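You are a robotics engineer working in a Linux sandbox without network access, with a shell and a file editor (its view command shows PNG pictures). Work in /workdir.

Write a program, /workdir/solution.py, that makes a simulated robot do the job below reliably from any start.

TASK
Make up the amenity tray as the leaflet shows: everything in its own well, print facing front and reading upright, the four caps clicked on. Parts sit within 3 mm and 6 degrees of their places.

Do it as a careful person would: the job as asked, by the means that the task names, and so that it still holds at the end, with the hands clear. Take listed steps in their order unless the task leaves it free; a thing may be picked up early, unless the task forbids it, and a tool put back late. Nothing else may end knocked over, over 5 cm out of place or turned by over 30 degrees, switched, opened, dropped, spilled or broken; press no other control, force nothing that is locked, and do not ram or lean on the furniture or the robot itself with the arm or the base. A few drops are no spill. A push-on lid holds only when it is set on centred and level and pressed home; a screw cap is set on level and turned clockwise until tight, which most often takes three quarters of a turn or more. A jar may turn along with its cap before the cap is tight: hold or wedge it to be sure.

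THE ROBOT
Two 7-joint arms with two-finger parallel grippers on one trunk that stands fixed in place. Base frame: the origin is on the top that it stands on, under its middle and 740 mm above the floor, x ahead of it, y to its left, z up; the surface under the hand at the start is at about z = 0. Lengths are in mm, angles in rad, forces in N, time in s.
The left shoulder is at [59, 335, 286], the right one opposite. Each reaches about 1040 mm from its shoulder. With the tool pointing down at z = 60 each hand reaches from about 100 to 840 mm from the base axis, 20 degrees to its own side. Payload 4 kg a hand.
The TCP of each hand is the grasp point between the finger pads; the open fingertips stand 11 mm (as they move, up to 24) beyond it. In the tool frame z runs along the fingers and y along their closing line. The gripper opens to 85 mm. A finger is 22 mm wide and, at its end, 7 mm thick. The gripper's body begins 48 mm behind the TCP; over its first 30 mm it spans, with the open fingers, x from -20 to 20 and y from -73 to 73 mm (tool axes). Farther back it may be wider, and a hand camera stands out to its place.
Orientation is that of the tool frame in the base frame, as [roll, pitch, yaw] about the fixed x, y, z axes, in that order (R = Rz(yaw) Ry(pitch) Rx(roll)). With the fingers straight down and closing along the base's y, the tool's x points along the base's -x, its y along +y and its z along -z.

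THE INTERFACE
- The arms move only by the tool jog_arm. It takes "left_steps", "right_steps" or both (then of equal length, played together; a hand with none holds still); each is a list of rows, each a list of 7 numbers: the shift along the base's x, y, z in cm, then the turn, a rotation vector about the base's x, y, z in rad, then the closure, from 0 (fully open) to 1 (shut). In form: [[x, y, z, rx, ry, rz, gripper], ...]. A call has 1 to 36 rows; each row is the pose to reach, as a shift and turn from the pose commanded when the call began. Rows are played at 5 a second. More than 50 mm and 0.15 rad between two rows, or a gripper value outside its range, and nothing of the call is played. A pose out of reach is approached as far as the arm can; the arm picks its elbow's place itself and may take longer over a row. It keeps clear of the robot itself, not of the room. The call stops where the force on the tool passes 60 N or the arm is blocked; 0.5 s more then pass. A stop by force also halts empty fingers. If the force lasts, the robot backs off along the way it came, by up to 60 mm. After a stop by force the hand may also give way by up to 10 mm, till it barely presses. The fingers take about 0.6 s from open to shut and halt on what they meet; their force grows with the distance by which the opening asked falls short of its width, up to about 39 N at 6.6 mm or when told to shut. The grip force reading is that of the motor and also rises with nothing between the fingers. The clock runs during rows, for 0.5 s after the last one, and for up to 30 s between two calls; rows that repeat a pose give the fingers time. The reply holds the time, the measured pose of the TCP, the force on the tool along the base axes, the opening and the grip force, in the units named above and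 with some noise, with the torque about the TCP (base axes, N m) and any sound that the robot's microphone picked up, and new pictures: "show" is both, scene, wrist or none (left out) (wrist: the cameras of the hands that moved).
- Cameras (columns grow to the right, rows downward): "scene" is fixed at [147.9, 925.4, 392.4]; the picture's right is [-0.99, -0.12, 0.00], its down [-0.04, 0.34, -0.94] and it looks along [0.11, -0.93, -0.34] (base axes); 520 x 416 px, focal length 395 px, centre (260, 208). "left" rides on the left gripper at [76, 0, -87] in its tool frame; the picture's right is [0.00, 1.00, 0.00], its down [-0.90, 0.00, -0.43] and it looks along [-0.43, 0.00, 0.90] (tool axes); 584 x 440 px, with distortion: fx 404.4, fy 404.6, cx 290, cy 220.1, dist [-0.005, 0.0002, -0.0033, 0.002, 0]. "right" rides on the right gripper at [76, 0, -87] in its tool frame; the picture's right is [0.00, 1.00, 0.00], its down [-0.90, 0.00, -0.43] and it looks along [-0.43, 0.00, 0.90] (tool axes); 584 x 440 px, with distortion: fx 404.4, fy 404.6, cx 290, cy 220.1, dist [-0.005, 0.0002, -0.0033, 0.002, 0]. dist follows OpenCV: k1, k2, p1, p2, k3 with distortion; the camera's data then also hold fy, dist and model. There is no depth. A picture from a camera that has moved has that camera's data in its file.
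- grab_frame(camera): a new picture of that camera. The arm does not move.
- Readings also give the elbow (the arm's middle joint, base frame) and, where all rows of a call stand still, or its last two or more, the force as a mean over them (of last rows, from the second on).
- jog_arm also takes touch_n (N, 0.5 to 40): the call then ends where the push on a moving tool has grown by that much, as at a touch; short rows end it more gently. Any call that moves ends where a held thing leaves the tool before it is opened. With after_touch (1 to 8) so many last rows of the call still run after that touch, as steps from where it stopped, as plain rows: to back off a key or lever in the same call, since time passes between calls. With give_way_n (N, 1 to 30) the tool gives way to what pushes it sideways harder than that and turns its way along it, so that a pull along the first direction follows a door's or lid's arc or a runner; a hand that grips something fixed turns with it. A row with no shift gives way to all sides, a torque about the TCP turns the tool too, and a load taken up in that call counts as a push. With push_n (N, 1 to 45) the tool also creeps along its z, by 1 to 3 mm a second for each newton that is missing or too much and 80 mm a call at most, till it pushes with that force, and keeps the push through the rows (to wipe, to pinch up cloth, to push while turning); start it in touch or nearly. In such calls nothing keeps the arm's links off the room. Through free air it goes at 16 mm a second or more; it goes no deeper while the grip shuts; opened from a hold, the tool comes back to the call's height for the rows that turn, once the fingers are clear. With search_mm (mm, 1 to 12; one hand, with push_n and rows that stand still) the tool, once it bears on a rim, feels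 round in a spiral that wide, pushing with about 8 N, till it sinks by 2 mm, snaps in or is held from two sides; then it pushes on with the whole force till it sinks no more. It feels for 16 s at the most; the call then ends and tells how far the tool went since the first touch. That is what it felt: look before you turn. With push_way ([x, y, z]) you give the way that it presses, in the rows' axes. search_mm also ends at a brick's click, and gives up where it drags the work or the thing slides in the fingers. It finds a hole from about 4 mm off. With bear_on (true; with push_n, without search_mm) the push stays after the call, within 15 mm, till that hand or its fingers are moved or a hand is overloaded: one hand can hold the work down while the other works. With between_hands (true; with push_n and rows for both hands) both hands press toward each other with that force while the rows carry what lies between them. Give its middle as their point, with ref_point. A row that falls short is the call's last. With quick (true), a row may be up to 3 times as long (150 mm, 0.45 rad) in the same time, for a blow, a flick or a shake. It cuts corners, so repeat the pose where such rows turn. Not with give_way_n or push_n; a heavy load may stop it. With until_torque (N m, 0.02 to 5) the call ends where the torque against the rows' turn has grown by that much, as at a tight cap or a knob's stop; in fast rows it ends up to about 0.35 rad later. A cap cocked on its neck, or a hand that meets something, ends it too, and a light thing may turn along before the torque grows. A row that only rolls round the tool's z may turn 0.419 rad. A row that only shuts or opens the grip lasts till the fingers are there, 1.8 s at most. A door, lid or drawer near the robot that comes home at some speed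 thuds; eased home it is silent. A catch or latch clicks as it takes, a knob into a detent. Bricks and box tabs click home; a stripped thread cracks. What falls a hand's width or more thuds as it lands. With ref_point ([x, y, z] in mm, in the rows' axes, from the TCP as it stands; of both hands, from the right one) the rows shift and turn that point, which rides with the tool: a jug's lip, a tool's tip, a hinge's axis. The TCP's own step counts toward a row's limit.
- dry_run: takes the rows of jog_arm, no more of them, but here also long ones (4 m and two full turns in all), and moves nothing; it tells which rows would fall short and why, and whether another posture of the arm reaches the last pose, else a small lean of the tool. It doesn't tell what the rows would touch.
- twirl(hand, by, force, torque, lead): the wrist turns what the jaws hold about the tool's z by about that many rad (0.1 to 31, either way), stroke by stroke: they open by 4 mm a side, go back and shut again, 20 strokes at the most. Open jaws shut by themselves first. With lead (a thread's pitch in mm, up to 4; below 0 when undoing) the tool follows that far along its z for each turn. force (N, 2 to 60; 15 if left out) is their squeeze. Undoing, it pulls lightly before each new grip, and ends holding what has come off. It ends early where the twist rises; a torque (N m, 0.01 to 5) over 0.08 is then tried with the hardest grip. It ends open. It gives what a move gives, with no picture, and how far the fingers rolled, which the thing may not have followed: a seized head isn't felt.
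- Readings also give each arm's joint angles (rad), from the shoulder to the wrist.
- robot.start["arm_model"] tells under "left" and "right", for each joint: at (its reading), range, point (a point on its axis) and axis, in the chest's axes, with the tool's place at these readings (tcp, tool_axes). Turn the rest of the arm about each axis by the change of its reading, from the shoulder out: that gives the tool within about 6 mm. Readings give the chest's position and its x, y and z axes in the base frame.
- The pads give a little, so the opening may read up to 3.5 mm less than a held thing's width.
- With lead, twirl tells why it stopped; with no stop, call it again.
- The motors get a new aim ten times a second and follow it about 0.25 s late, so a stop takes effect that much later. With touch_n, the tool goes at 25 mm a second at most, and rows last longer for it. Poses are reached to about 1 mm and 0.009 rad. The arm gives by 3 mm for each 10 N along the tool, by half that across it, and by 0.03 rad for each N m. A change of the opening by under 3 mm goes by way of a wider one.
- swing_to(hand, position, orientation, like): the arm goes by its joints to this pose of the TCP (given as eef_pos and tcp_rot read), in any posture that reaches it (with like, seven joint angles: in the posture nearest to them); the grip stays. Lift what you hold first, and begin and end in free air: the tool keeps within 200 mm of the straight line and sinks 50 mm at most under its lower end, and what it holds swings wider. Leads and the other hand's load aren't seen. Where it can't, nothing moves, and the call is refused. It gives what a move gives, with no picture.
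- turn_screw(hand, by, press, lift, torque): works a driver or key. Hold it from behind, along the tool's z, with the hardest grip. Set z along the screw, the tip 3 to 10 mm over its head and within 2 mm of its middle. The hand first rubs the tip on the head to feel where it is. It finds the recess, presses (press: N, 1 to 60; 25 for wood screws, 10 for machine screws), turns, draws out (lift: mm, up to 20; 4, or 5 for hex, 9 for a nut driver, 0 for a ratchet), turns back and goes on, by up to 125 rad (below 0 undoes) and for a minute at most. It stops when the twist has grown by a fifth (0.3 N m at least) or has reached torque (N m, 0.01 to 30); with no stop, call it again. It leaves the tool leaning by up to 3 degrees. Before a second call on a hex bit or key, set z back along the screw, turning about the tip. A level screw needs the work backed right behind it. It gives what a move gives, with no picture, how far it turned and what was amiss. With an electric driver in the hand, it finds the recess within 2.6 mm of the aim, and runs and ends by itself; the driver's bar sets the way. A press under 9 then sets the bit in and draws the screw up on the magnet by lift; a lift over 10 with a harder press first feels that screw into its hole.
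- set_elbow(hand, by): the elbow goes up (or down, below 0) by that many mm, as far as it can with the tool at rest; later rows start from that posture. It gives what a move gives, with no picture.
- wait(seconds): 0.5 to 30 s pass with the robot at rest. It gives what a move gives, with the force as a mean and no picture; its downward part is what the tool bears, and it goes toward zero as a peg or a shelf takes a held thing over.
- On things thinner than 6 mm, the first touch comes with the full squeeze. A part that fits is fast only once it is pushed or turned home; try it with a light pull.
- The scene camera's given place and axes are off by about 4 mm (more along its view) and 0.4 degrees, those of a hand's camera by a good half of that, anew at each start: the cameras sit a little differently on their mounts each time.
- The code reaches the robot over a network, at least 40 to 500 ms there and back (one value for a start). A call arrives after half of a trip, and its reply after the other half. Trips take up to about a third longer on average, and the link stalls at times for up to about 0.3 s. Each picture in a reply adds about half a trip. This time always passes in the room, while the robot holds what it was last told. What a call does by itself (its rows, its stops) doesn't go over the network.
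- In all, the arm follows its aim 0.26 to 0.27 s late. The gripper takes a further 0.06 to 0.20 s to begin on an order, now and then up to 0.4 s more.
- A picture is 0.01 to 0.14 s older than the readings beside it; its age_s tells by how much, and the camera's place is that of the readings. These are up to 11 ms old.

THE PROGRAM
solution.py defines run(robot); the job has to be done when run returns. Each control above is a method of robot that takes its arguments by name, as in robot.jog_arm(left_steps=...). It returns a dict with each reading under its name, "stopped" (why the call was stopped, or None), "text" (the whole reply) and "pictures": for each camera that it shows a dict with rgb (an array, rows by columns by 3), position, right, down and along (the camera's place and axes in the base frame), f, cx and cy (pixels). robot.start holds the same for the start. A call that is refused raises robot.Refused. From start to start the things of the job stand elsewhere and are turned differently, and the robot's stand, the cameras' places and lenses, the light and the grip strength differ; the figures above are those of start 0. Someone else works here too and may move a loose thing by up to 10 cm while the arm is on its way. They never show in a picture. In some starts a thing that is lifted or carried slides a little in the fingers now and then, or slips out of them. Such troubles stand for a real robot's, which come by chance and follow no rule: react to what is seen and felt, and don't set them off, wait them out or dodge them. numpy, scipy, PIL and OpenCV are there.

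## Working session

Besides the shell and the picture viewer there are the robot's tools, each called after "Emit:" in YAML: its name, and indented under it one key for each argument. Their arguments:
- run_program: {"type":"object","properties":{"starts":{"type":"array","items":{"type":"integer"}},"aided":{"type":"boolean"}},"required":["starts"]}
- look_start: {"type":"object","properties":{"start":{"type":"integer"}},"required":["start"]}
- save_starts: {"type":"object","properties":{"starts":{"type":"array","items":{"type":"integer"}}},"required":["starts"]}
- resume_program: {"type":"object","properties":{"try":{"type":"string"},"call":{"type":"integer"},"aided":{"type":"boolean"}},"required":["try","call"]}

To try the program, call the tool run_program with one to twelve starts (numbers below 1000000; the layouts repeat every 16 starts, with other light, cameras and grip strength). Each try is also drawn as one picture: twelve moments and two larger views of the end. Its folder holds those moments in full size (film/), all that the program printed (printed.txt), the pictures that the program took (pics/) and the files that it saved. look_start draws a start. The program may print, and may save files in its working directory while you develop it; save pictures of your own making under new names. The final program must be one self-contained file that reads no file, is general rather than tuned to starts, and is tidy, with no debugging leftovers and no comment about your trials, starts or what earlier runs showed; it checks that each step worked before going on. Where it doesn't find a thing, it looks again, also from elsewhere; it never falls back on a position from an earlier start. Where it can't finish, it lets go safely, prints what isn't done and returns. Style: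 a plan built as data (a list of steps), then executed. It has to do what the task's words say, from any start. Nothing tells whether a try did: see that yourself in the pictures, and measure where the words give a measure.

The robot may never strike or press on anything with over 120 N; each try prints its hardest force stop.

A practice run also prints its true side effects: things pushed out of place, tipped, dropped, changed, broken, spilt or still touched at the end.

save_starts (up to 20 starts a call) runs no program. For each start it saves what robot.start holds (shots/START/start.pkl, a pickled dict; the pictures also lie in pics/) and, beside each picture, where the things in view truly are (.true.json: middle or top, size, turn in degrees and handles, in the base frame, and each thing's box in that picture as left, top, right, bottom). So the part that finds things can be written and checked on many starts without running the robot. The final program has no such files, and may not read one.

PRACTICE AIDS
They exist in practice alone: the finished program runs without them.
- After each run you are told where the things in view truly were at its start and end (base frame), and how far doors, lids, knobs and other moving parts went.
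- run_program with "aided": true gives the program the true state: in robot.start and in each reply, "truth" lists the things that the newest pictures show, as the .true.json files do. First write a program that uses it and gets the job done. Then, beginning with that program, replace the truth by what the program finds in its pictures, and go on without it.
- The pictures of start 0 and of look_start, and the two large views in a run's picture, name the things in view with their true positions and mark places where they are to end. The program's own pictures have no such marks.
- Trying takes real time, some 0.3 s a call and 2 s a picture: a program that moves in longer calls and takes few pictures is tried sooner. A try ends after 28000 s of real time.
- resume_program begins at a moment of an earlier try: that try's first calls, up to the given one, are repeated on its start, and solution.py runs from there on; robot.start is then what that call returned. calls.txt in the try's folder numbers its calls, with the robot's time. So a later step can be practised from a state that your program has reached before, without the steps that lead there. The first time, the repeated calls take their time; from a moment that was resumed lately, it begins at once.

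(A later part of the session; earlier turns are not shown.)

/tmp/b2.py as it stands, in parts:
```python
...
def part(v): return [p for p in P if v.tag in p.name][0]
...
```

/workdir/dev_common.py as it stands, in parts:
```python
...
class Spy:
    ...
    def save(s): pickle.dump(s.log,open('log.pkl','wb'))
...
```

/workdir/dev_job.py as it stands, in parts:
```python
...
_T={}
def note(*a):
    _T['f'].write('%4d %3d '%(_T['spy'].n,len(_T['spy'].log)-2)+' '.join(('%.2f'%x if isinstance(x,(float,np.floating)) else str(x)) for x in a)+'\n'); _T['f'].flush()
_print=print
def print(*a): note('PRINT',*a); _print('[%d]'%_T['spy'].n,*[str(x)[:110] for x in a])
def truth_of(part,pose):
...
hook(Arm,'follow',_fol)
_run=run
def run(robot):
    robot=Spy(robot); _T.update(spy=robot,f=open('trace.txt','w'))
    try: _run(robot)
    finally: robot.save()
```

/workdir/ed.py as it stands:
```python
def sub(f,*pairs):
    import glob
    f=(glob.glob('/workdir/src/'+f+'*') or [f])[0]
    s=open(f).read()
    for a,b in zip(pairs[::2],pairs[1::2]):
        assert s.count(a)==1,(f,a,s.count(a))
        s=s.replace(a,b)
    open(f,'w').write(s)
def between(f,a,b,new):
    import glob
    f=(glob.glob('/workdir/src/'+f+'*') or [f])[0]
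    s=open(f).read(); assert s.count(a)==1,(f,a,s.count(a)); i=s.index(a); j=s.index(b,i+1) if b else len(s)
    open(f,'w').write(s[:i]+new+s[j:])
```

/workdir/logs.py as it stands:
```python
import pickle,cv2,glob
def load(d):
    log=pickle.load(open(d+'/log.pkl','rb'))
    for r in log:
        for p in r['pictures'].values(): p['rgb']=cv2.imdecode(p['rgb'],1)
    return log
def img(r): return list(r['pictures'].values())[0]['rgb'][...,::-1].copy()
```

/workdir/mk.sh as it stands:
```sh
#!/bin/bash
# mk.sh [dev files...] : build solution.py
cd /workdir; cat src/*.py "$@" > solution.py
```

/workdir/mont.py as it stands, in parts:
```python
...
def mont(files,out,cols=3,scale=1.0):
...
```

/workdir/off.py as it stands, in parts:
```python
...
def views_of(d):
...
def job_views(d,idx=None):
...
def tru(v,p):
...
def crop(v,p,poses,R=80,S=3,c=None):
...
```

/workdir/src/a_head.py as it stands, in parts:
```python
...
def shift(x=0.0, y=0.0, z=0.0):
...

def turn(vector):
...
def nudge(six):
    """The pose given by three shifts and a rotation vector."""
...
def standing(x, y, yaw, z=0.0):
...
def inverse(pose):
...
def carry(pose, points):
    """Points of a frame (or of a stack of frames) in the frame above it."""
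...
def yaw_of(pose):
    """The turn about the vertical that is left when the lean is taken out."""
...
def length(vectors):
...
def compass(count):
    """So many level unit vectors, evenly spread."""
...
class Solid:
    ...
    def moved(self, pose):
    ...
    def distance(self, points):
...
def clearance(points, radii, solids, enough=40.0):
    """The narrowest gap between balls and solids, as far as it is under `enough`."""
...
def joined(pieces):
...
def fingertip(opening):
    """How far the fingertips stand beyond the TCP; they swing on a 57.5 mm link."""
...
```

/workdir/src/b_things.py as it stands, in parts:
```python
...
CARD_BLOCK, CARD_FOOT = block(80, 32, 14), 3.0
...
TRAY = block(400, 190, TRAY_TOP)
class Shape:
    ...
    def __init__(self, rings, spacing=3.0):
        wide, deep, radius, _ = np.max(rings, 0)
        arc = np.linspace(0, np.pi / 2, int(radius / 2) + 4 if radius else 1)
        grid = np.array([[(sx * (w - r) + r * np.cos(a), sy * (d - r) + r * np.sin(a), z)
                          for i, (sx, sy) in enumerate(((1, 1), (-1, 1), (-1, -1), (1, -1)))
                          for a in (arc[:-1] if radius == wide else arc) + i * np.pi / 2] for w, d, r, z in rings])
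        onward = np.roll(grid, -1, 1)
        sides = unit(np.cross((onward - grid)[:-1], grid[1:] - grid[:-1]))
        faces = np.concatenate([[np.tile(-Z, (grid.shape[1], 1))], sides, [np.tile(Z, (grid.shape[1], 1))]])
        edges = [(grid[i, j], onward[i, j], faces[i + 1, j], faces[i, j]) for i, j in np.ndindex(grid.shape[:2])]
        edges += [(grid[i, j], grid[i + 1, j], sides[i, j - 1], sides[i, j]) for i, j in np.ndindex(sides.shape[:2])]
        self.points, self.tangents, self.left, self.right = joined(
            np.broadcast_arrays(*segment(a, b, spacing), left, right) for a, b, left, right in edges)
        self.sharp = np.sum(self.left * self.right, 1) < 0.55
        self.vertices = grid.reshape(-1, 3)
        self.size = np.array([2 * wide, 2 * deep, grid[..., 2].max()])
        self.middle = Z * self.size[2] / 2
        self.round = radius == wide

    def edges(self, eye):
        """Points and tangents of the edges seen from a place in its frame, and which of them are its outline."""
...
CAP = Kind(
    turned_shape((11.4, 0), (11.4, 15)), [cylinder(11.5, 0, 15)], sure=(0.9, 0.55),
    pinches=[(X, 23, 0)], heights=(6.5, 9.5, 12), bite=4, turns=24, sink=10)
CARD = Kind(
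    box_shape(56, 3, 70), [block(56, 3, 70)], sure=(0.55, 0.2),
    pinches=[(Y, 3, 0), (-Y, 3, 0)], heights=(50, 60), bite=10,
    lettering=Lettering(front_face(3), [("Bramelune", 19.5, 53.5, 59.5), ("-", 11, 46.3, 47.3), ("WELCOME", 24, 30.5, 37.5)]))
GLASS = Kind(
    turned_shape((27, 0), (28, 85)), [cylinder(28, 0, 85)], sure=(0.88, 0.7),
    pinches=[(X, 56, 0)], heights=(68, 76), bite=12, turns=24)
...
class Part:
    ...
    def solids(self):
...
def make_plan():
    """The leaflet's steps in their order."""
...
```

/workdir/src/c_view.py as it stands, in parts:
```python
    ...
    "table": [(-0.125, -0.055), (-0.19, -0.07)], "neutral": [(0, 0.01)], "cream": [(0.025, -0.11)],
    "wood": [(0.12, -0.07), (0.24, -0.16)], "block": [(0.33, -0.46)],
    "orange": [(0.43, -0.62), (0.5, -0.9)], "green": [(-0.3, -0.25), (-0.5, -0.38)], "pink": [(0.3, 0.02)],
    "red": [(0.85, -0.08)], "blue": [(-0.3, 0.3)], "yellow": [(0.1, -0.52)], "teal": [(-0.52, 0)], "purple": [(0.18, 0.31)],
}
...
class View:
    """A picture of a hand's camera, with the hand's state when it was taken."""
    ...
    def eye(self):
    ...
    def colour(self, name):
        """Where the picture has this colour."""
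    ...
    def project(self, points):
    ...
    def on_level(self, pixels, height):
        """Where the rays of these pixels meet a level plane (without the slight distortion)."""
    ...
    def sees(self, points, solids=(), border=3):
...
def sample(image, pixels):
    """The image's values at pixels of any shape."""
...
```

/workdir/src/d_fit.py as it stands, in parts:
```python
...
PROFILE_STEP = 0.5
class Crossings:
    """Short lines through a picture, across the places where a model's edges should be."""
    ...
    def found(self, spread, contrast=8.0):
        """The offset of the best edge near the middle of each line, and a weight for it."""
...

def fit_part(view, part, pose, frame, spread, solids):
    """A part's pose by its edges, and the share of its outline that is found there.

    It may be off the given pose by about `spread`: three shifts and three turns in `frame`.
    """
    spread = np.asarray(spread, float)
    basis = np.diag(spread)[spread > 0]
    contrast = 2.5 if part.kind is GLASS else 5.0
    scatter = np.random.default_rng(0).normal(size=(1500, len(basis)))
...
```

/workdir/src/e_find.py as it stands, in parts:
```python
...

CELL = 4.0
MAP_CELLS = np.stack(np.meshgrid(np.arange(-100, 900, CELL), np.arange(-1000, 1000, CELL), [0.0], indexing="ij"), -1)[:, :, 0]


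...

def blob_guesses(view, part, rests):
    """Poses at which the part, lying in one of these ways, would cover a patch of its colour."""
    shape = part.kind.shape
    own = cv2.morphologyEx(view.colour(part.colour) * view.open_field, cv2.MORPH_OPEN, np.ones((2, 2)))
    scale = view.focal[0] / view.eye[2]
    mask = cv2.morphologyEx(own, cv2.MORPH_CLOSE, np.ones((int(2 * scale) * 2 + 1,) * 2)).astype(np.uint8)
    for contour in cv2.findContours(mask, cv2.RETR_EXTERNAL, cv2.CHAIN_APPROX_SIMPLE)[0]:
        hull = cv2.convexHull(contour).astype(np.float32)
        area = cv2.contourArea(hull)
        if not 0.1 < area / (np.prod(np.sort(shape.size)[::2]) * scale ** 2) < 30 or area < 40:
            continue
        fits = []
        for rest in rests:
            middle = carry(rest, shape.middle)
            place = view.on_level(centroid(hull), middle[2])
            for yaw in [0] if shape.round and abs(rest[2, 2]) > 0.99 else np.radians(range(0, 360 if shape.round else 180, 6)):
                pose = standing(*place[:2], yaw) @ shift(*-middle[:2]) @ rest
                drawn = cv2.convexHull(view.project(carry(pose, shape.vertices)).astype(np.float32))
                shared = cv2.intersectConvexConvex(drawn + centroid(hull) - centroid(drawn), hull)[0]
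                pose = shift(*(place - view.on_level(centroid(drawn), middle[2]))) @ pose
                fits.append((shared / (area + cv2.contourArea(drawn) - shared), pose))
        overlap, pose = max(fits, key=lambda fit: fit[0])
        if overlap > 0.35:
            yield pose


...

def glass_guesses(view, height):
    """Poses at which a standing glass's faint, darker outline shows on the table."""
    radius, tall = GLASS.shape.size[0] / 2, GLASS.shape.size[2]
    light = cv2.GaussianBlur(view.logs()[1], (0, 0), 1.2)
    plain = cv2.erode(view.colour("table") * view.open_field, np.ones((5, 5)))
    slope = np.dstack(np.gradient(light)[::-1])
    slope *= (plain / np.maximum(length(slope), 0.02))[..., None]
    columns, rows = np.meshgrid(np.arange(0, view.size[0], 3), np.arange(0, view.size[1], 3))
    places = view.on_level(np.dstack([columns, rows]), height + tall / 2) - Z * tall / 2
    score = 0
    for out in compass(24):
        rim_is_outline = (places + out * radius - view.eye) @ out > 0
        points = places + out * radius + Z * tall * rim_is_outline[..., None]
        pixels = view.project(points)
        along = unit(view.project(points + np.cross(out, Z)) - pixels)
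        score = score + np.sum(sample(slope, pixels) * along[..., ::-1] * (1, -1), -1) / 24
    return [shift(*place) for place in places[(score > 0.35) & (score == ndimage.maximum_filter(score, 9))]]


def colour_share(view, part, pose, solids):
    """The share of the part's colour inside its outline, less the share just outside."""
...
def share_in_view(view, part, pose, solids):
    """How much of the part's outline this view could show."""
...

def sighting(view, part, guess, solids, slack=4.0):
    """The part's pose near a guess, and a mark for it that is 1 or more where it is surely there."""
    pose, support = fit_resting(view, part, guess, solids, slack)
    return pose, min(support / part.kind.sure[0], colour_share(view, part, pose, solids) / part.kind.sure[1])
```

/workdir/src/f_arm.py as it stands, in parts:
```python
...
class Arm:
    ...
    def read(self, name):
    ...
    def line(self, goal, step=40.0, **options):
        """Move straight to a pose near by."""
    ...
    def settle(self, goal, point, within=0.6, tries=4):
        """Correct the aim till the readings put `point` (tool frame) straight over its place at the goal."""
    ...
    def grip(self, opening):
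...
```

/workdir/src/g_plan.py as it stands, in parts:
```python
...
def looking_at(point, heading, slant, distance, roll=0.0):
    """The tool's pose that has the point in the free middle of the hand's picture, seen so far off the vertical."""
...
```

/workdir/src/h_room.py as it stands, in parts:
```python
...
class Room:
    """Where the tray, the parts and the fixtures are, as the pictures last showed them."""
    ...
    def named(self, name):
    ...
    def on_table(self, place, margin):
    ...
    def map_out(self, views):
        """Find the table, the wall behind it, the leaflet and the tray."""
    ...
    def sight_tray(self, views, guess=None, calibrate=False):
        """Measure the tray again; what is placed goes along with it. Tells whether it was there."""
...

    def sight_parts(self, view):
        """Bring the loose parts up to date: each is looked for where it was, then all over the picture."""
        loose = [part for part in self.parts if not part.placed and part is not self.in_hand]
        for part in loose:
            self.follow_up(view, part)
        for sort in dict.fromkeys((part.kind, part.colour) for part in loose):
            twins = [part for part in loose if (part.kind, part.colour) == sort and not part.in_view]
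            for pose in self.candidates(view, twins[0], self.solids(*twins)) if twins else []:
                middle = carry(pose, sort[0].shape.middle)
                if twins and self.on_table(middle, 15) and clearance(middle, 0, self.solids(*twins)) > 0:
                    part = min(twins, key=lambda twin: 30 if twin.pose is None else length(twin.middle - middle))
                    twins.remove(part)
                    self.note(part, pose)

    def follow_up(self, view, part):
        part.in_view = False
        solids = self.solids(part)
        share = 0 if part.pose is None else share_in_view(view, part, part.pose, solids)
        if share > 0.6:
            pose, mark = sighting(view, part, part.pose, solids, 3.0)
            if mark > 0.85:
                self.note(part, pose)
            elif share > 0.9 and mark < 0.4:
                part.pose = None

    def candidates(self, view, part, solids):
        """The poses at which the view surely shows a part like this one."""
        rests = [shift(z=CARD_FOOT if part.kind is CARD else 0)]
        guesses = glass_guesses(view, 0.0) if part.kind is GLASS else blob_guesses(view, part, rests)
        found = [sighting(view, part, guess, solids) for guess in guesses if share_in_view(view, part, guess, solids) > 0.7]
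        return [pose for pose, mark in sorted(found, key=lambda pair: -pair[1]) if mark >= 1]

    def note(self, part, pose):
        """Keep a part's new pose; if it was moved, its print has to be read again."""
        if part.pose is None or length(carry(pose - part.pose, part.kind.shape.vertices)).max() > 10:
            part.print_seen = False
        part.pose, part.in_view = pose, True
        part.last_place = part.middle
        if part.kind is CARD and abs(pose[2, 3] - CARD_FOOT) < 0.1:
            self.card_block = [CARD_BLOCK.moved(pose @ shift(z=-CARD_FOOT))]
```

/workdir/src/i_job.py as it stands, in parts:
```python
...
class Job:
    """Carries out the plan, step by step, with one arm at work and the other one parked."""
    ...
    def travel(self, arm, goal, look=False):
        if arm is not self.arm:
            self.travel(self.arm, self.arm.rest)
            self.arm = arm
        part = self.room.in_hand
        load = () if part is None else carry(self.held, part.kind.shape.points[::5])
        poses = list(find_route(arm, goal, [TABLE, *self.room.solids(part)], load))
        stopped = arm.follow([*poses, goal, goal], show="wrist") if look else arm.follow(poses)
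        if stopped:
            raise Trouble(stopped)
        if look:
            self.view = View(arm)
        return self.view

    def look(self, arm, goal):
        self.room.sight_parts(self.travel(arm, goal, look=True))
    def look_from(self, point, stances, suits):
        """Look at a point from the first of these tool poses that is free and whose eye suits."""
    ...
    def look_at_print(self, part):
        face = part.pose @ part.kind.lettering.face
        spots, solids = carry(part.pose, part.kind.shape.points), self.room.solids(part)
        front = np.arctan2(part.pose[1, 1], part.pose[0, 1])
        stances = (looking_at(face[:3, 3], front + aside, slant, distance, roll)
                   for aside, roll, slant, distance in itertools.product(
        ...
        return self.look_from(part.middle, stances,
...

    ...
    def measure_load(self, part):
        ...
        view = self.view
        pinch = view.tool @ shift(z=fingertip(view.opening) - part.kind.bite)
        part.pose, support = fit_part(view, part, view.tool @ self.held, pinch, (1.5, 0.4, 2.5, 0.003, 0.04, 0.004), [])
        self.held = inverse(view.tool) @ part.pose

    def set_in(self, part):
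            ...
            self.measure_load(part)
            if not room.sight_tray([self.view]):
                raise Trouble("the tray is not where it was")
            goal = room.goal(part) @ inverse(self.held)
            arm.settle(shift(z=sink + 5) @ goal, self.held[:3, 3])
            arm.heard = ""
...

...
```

```bash
cd /workdir && python3 - <<'E'
exec(open('ed.py').read())
sub('c_',', "block": [(0.33, -0.46)],',',','"red": [(0.85, -0.08)]','"red": [(0.85, -0.1), (0.7, -0.25)]')
between('d_','def fit_part',None,'''def fit_part(views, part, pose, frame, spread, solids):
    """A part's pose by its edges, and the share of its outline that is found there.

    It may be off the given pose by about `spread`: three shifts and three turns in `frame`.
    """
    spread = np.asarray(spread, float)
    basis = np.diag(spread)[spread > 0]
    contrast = 2.5 if part.kind is GLASS else 5.0
    scatter = np.random.default_rng(0).normal(size=(1500, len(basis)))
    scatter[0] = 0

    def pose_at(numbers):
        return frame @ nudge(numbers @ basis) @ inverse(frame) @ pose

    def cross(numbers, reach):
        now, sets, is_outline = pose_at(numbers), [], []
        for view in views:
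            points, tangents, outer = part.kind.shape.edges(carry(inverse(now), view.eye))
            seen = view.sees(carry(now, points), solids)
            sets.append(Crossings(view, now, points[seen], tangents[seen], reach))
            is_outline += list(outer[seen])
        nudged = [pose_at(numbers + 0.01 * way) for way in np.eye(len(basis))]
        return sets, np.hstack([[crossings.moved(near) * 100 for near in nudged] for crossings in sets]), np.array(is_outline)

    numbers = np.zeros(len(basis))
    _, slopes, is_outline = cross(numbers, 1)
    if is_outline.sum() < 10:
        return pose, 0.0
    pixels = np.percentile(length(slopes.T), 90)
    colours = [view.colour(part.colour) * (part.kind is not GLASS) for view in views]
    for scale in (1.0, 0.3):
        sets, slopes, is_outline = cross(numbers, 2.5 * scale * pixels + 2)
        inside = np.vstack([sample(colour, crossings.lines) for colour, crossings in zip(colours, sets)])
        merit = np.tanh(np.vstack([crossings.strength for crossings in sets]) / (2 * contrast))
        merit -= is_outline[:, None] * 5 * ndimage.gaussian_filter1d(inside, 3, axis=1, order=1, mode="nearest")
        step = np.zeros(len(basis))
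        for width in scale * np.array([1.0, 0.4, 0.15]):
            blurred = ndimage.gaussian_filter1d(merit, 1 + 0.25 * width * pixels, axis=1, mode="constant")
            trials = step + scatter * width
            at = np.clip(np.round((trials @ slopes - sets[0].offsets[0]) / PROFILE_STEP), 0, merit.shape[1] - 1)
            total = blurred[np.arange(len(merit)), at.astype(int)].sum(1)
            step = trials[np.argmax(total * (1 - 0.02 * length(numbers + trials) ** 2))]
        numbers = numbers + step
    for reach in (3, 2):
        sets, slopes, is_outline = cross(numbers, reach)
        offset, weight = joined(crossings.found(0.6 * reach, contrast) for crossings in sets)
        slopes, numbers = np.vstack([slopes, is_outline]), np.r_[numbers, 0]  # blur may swell the whole outline
        for _ in range(5):
            trust = 0.3 * weight / (1 + (offset / (0.3 * reach)) ** 2)
            step = np.linalg.solve((slopes * trust) @ slopes.T + np.eye(len(slopes)), (slopes * trust) @ offset - numbers)
            numbers, offset = numbers + step, offset - step @ slopes
        numbers, offset = numbers[:-1], offset + 0.5 * numbers[-1]
    return pose_at(numbers), np.sum(is_outline * weight * (np.abs(offset) < 1.2)) / max(is_outline.sum(), 15)


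def fit_resting(view, part, pose, solids, slack):
    """As fit_part, for a part that can only have slid on what it rests on."""
    shape = part.kind.shape
    middle = carry(pose, shape.middle)
    spin = 0 if shape.round and abs(pose[2, 2]) > 0.99 else slack / length((carry(pose, shape.vertices) - middle)[:, :2]).max()
    return fit_part([view], part, pose, shift(*middle), (slack, slack, 0, 0, 0, spin), solids)


''')
between('e_find','def blob_guesses','def glass_guesses','''def extents(pixels):
    """How far a set of pixels reaches in each of the directions round it."""
    return np.max(pixels @ AROUND.T, -2)


def patches(view, part):
    """The extents of the patches of a part's colour."""
    own = cv2.morphologyEx(view.colour(part.colour) * view.open_field, cv2.MORPH_OPEN, np.ones((2, 2)))
    scale = view.focal[0] / view.eye[2]
    mask = cv2.morphologyEx(own, cv2.MORPH_CLOSE, np.ones((int(2 * scale) * 2 + 1,) * 2)).astype(np.uint8)
    hulls = map(cv2.convexHull, cv2.findContours(mask, cv2.RETR_EXTERNAL, cv2.CHAIN_APPROX_SIMPLE)[0])
    face = np.prod(np.sort(part.kind.shape.size)[::2]) * scale ** 2
    return [extents(hull[:, 0]) for hull in hulls if max(0.1 * face, 40) < cv2.contourArea(hull) < 40 * face]


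def patch_misfit(drawn, patch):
    """The shift that lays drawn extents best over a patch's, and by how much they then stand out all round."""
    slide = (patch - drawn) @ AROUND * 2 / len(AROUND)
    return slide, drawn + slide @ AROUND.T - patch


def patch_guesses(view, part, rest):
    """Poses at which the part, resting in this way, would cover a patch of its colour."""
    shape = part.kind.shape
    middle = carry(rest, shape.middle)
    yaws = [0] if shape.round and abs(rest[2, 2]) > 0.99 else np.radians(range(-180, 180 if shape.round else 0, 4))
    for patch in patches(view, part):
        centre = patch_misfit(0, patch)[0]
        place = view.on_level(centre, middle[2])
        poses = np.array([standing(*place[:2], yaw) for yaw in yaws]) @ shift(*-middle[:2]) @ rest
        slides, spare = patch_misfit(extents(view.project(carry(poses, shape.vertices))), patch)
        best = np.argmin(np.mean(np.maximum(spare, -3 * spare), 1))
        size = np.mean(patch)
        if -0.3 * size < np.mean(spare[best]) < 1.3 * size:
            loose = AROUND[np.argmax(spare[best])] * spare[best].max()
            for end in (0, 1, -1) if length(loose) > 6 else (0,):
                yield shift(*(view.on_level(centre + slides[best] + end * loose, middle[2]) - place)) @ poses[best]


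''')
sub('e_find','CELL = 4.0\n','CELL = 4.0\nAROUND = compass(24)[:, :2]\n',
'''    pose, support = fit_resting(view, part, guess, solids, slack)
''','''    pose, support = fit_resting(view, part, guess, solids, slack)
    if support > 0.3 and distance_between(part, pose, guess) > 1.5 * slack:
        pose, support = fit_resting(view, part, pose, solids, slack)
''','def sighting(','''def distance_between(part, pose, other):
    """How far apart the part's corners are in two poses, at the most."""
    return length(carry(pose - other, part.kind.shape.vertices)).max()


def sighting(''')
sub('h_','''        rests = [shift(z=CARD_FOOT if part.kind is CARD else 0)]
''','''        rest = shift(z=CARD_FOOT if part.kind is CARD else 0)
''','blob_guesses(view, part, rests)','patch_guesses(view, part, rest)',
'length(carry(pose - part.pose, part.kind.shape.vertices)).max() > 10','distance_between(part, pose, part.pose) > 10')
sub('i_','carry(part.pose, part.kind.shape.points), self','carry(part.pose, part.kind.lettering.spots[::6, ::6]), self',
'''        pinch = view.tool @ shift(z=fingertip(view.opening) - part.kind.bite)
        part.pose, support = fit_part(view, part, view.tool @ self.held, pinch, (1.5, 0.4, 2.5, 0.003, 0.04, 0.004), [])
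''','''        across = view.tool[:3, 1]
        pinch = standing(0, 0, np.arctan2(-across[0], across[1]))
        pinch[:3, 3] = carry(view.tool, Z * (fingertip(view.opening) - part.kind.bite))
        part.pose, support = fit_part([view], part, view.tool @ self.held, pinch, (0.6, 0.4, 3, 0.003, 0.03, 0.004), [])
''','''            if not room.sight_tray([self.view]):
                raise''','''            if not (room.sight_tray([self.view]) or room.sight_tray([self.travel(arm, shift(z=110) @ arm.aim, look=True)])):
                raise''',
'''            arm.settle(shift(z=sink + 5) @ goal''','''            arm.line(shift(z=sink + 5) @ goal)
            arm.settle(shift(z=sink + 5) @ goal''',
'''            self.view = View(arm)
        return self.view''','''            self.view = View(arm)
        if part is not None:
            part.pose = arm.pose @ self.held
        return self.view''')
sub('dev_job.py','_run=run\n','''_rec=Job.recover
def _recover(j,p):
    arm=j.arm
    if j.room.in_hand:
        c=carry(arm.pose@j.held,p.kind.shape.middle); note('DROP at',c,'w',arm.read('width'))
        j.room.in_hand=None; p.pose=None; p.placed=False; j.room.parts=[q for q in j.room.parts if q is not p]
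        arm.grip(85); _T['spy'].tag='drop '+p.name
        j.travel(arm,shift(z=130)@arm.aim,True)
        tr=[t for t in _T['spy'].last_truth if ('black cap' if p.kind is CAP else 'glass' if p.kind is GLASS else p.name) in t['name']]
        c[2]=10
        if tr:
            t=min(tr,key=lambda t:length(np.array(t['centre'])-c)-100*(t['tilt']>0)); note('LANDED',t); c=np.array(t['centre'])
        for h in (0,2.1,-2.1): j.look_from(c,[looking_at(c,h,s,d,r) for s in (.5,.3,.1) for d in (300,380) for r in (0,1.5,-1.5)],lambda e:True)
        raise KeyError
    _rec(j,p)
Job.recover=_recover
_d=Job.do
def _do2(j,p):
    u=[q for q in j.plan if q.name==p.rests_on]
    if u and not u[0].placed: return
    try: _d(j,p)
    except (KeyError,Trouble) as e: note('SKIP',repr(e))
Job.do=_do2
ATTEMPTS=3
_run=run
''',"; _print('[%d]'%_T['spy'].n,*[str(x)[:110] for x in a])","",
"    finally: robot.save()","    except Exception as e:\n        import traceback; note('CRASH',traceback.format_exc()); _print('CRASH',repr(e)[:80])\n    finally: robot.save()")
E
cat > /tmp/s.py <<'E'
exec(open('off.py').read())
# replay the survey
for d in sys.argv[1:]:
    if '007' in d: vs=[v for v in views_of(d) if v.tag=='survey']
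    else: vs=list(job_views(d,range(10)).values())
    room=Room(make_plan()); t0=time.time()
    if '007' in d: room.map_out(vs)
    else: k=vs[0].room; room.tray,room.table,room.fixtures=k.tray,k.table,k.fixtures
    for v in vs: room.sight_parts(v)
    out=[]
    for p in room.parts:
        if p.pose is None: out.append(p.name+' MISSING'); continue
        e=min(min(distance_between(p,p.pose,t@turn(Z*a)) for a in (0,np.pi)) if not p.kind.shape.round else length((p.pose-t)[:3,3]) for v in vs for t in tru(v,p))
        if e>4 and not (p.kind is CAP and e>40 and p.pose[1,3]>room.tray[1,3]-100): out.append('%s %.0f'%(p.name,e))
    print(d[5:],'%.0fs'%(time.time()-t0),out)
E
python3 /tmp/s.py runs/007* runs/009*
```

```text
007_start0 7s ['conditioner 121']
007_start10 7s []
007_start12 7s ['white dental kit 28']
007_start15 7s ['conditioner 141', 'blue dental kit 33']
007_start7 7s []
009_start0 6s []
009_start1 6s []
009_start4 6s ['blue dental kit 9', 'white dental kit 7']
```

```bash
cd /workdir && cat > /tmp/s2.py <<'E'
exec(open('off.py').read())
ims=[]
for d,names in (('runs/007_start0',['conditioner']),('runs/007_start12',['white dental kit']),('runs/007_start15',['conditioner','blue dental kit']),('runs/009_start4',['blue dental kit','white dental kit'])):
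    if '007' in d: vs=[v for v in views_of(d) if v.tag=='survey']
    else: vs=list(job_views(d,range(10)).values())
    room=Room(make_plan())
    if '007' in d: room.map_out(vs)
    else: k=vs[0].room; room.tray,room.table,room.fixtures=k.tray,k.table,k.fixtures
    for i,v in enumerate(vs):
        room.sight_parts(v); v.i=i
        for n in names:
            p=room.named(n)
            if p.in_view:
                e=min(length((p.pose-t)[:3,3]) for v in vs for t in tru(v,p)); sol=room.solids(p)
                print(d,i,n,'err %.1f share %.2f sup %.2f col %.2f'%(e,share_in_view(v,p,p.pose,sol),fit_resting(v,p,p.pose,sol,1)[1],colour_share(v,p,p.pose,sol)))
                if e>4: ims.append(crop(v,p,[p.pose],100,2))
mont(ims,'v/m.png',4)
E
python3 /tmp/s2.py
```

```text
runs/007_start0 0 conditioner err 121.3 share 1.00 sup 0.86 col 0.98
runs/007_start12 0 white dental kit err 28.9 share 0.77 sup 0.77 col 0.93
runs/007_start12 1 white dental kit err 27.8 share 1.00 sup 0.81 col 0.88
runs/007_start15 0 blue dental kit err 33.2 share 0.81 sup 0.76 col 0.79
runs/007_start15 3 blue dental kit err 33.4 share 0.63 sup 0.87 col 0.76
runs/007_start15 4 conditioner err 1.1 share 1.00 sup 1.00 col 0.88
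runs/007_start15 4 blue dental kit err 33.4 share 0.79 sup 0.72 col 0.79
runs/007_start15 7 conditioner err 141.1 share 0.70 sup 0.77 col 0.99
runs/007_start15 7 blue dental kit err 32.8 share 0.70 sup 0.86 col 0.73
runs/009_start4 0 blue dental kit err 9.8 share 0.86 sup 0.85 col 0.83
runs/009_start4 0 white dental kit err 7.3 share 0.85 sup 0.75 col 0.86
runs/009_start4 1 blue dental kit err 9.7 share 0.94 sup 0.90 col 0.74
runs/009_start4 2 blue dental kit err 9.3 share 1.00 sup 0.81 col 0.81
runs/009_start4 2 white dental kit err 6.5 share 1.00 sup 0.86 col 0.96
```

View /workdir/v/m.png

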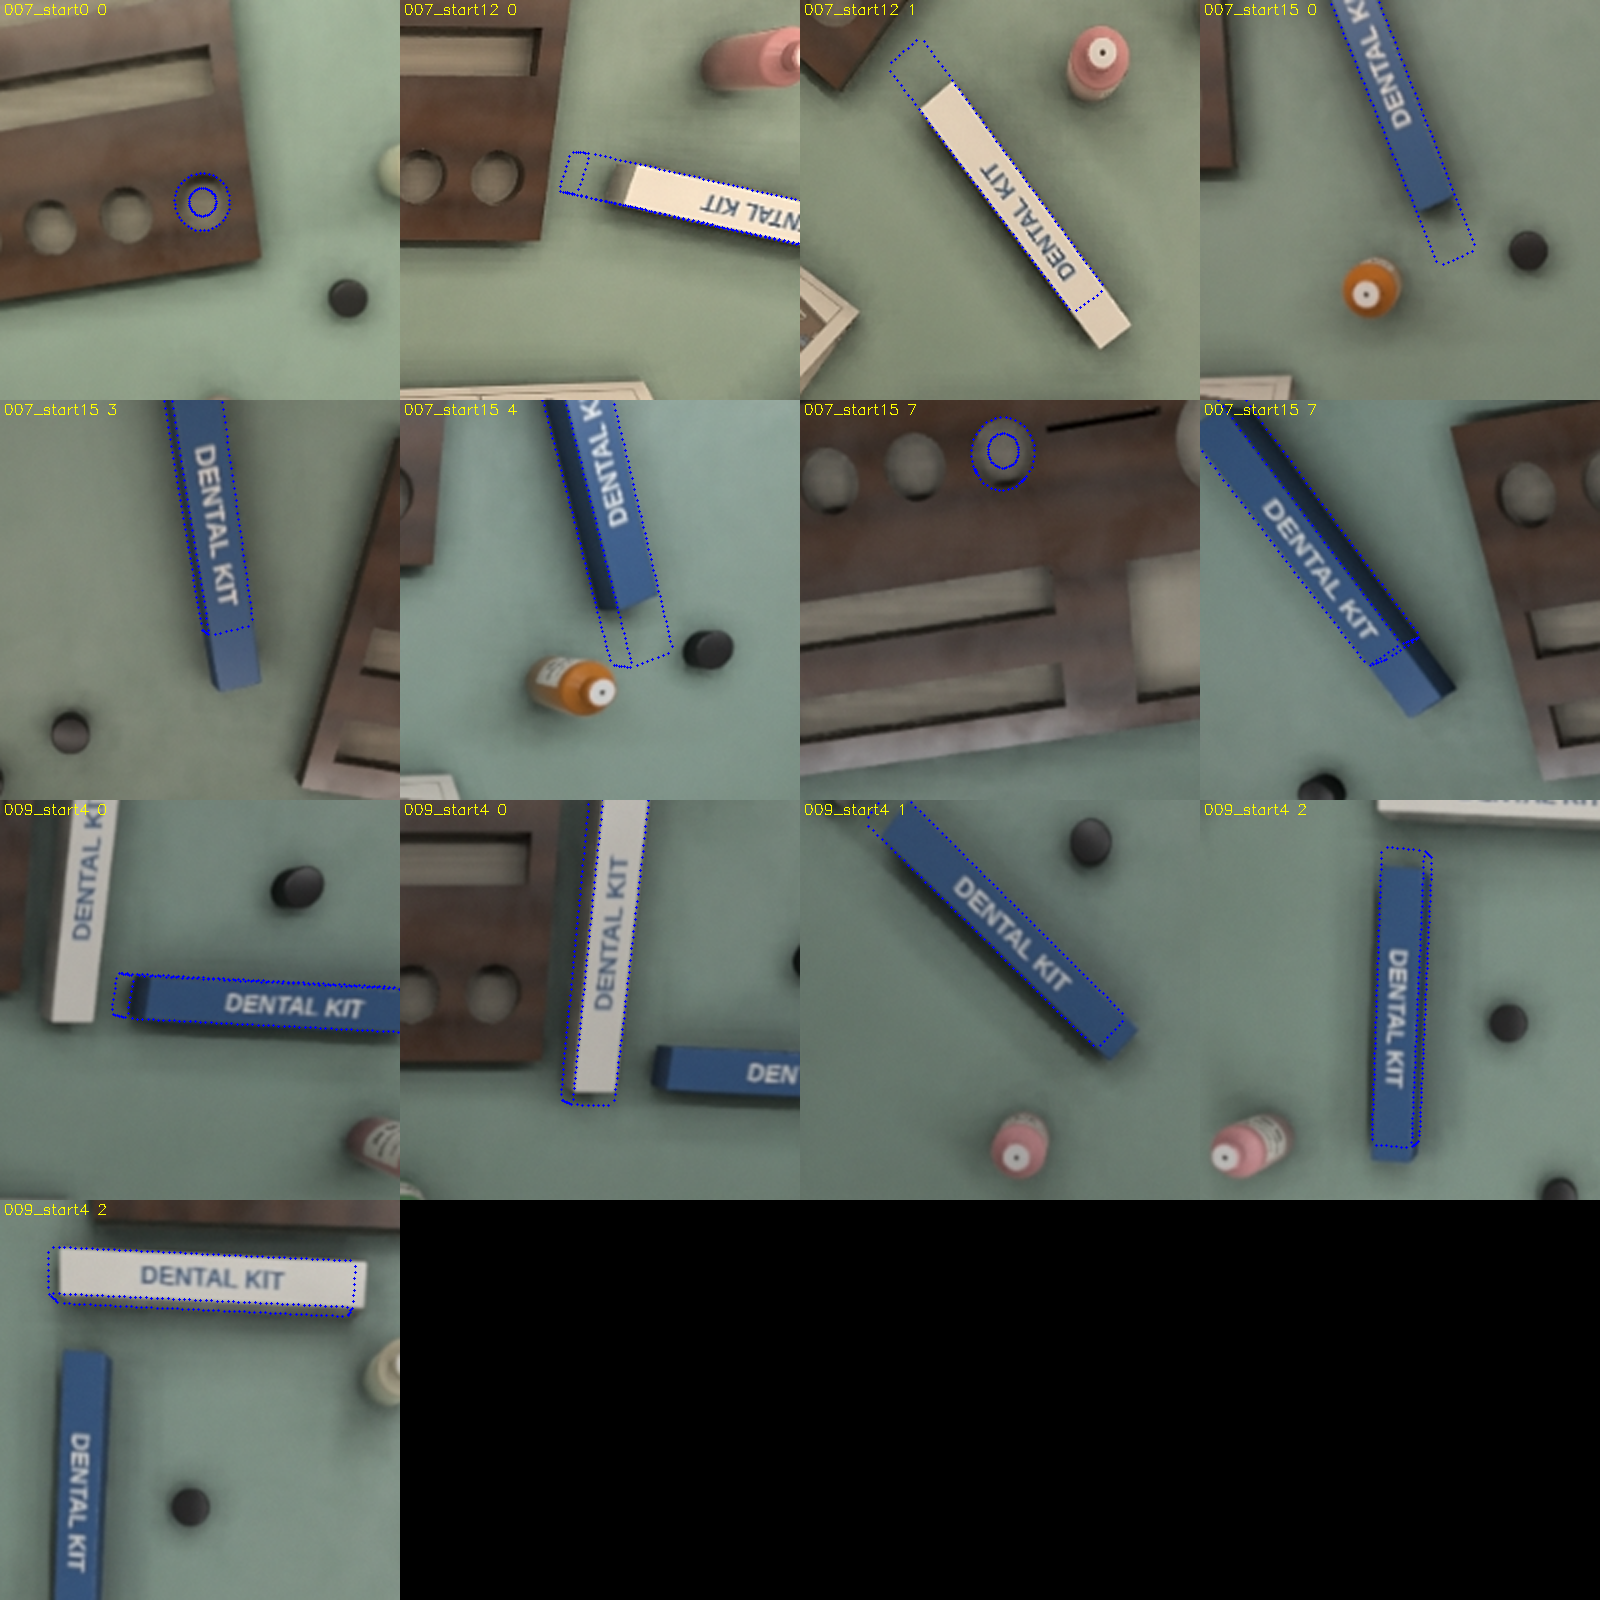

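```bash
cd /workdir && python3 - <<'E'
exec(open('ed.py').read())
sub('d_','''        step = np.zeros(len(basis))
''','''        merit *= say_of(slopes)[:, None]
        step = np.zeros(len(basis))
''','''    return pose_at(numbers), np.sum(is_outline * weight * (np.abs(offset) < 1.2)) / max(is_outline.sum(), 15)
''','''    say = is_outline * say_of(slopes[:-1])
    return pose_at(numbers), np.sum(say * weight * (np.abs(offset) < 1.2)) / (say.sum() + 1e-9)
''','def fit_part(','''def say_of(slopes):
    """A weight for each edge point that is greater where few others tell the same, as at a long box's ends."""
    return np.sum(slopes * np.linalg.solve(slopes @ slopes.T + np.eye(len(slopes)), slopes), 0) ** 0.7


def fit_part(''')
sub('e_find','''    return pose, min(support / part.kind.sure[0], colour_share(view, part, pose, solids) / part.kind.sure[1])''',
'''    return pose, support / part.kind.sure[0] * np.clip(colour_share(view, part, pose, solids) / part.kind.sure[1], 0, 1)''',
'def sighting(','''def turned_like(part, pose, other):
    """Of the poses that give the part the same outline, the one nearest to another."""
    if part.kind.shape.round:
        return pose @ turn(Z * yaw_of(inverse(pose) @ other))
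    return min((pose @ flip for flip in part.kind.shape.flips), key=lambda twin: distance_between(part, twin, other))


def sighting(''')
sub('b_','''        self.round = radius == wide
''','''        self.round = radius == wide
        self.flips = [shift(*self.middle) @ turn(axis * np.pi) @ shift(*-self.middle) for axis in (0 * Z, Z, X, Y)]
''')
between('h_','    def sight_parts','    def note','''    def sight_parts(self, view):
        """Bring the loose parts up to date with a picture."""
        loose = [part for part in self.parts if not part.placed and part is not self.in_hand]
        for sort in dict.fromkeys((part.kind, part.colour) for part in loose):
            self.sight_twins(view, [part for part in loose if (part.kind, part.colour) == sort])

    def sight_twins(self, view, twins):
        """Look for parts that are alike, both where they were and all over the picture."""
        like, solids = twins[0], self.solids(*twins)
        found, gone = [], []
        for part in twins:
            part.in_view = False
            share = 0 if part.pose is None else share_in_view(view, part, part.pose, solids)
            if share > 0.55:
                pose, mark = sighting(view, part, part.pose, solids, 3.0)
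                found.append((pose, mark + 0.15))
                gone += [part] * int(share > 0.9 and mark < 0.4)
        rest = shift(z=CARD_FOOT if like.kind is CARD else 0)
        for guess in glass_guesses(view, 0.0) if like.kind is GLASS else patch_guesses(view, like, rest):
            if self.has_room(like, guess, solids, 8) and share_in_view(view, like, guess, solids) > 0.7:
                found.append(sighting(view, like, guess, solids))
        for pose, mark in sorted(found, key=lambda pair: -pair[1]):
            if mark >= 1 and twins and self.has_room(like, pose, self.solids(*twins), 4):
                middle = carry(pose, like.kind.shape.middle)
                part = min(twins, key=lambda twin: 30 if twin.pose is None else length(twin.middle - middle))
                twins.remove(part)
                self.note(part, pose)
        for part in set(gone) & set(twins):
            part.pose = None

    def has_room(self, part, pose, solids, overlap):
        """Whether the part could be there: on the table, and not inside something else."""
        shape = part.kind.shape
        inner = carry(pose, shape.middle + 0.6 * (shape.points[::3] - shape.middle))
        return (self.on_table(inner.mean(0), 15) and clearance(inner, 0, solids) > -overlap
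                and (pose[2, 3] > 4 or TRAY.moved(self.tray).distance(pose[:3, 3] + Z * 9) > 0))

''')
sub('h_','''        if part.pose is None or distance_between(part, pose, part.pose) > 10:
            part.print_seen = False
''','''        if part.pose is not None:
            pose = turned_like(part, pose, part.pose)
        part.print_seen = part.print_seen and part.pose is not None and distance_between(part, pose, part.pose) < 10
''')
E
python3 /tmp/s.py runs/007* runs/009*; ./mk.sh dev_common.py dev_job.py
```

```text
007_start0 7s ['welcome card 4']
007_start10 7s []
007_start12 6s []
007_start15 6s []
007_start7 7s []
009_start0 6s []
009_start1 6s []
009_start4 5s []
```

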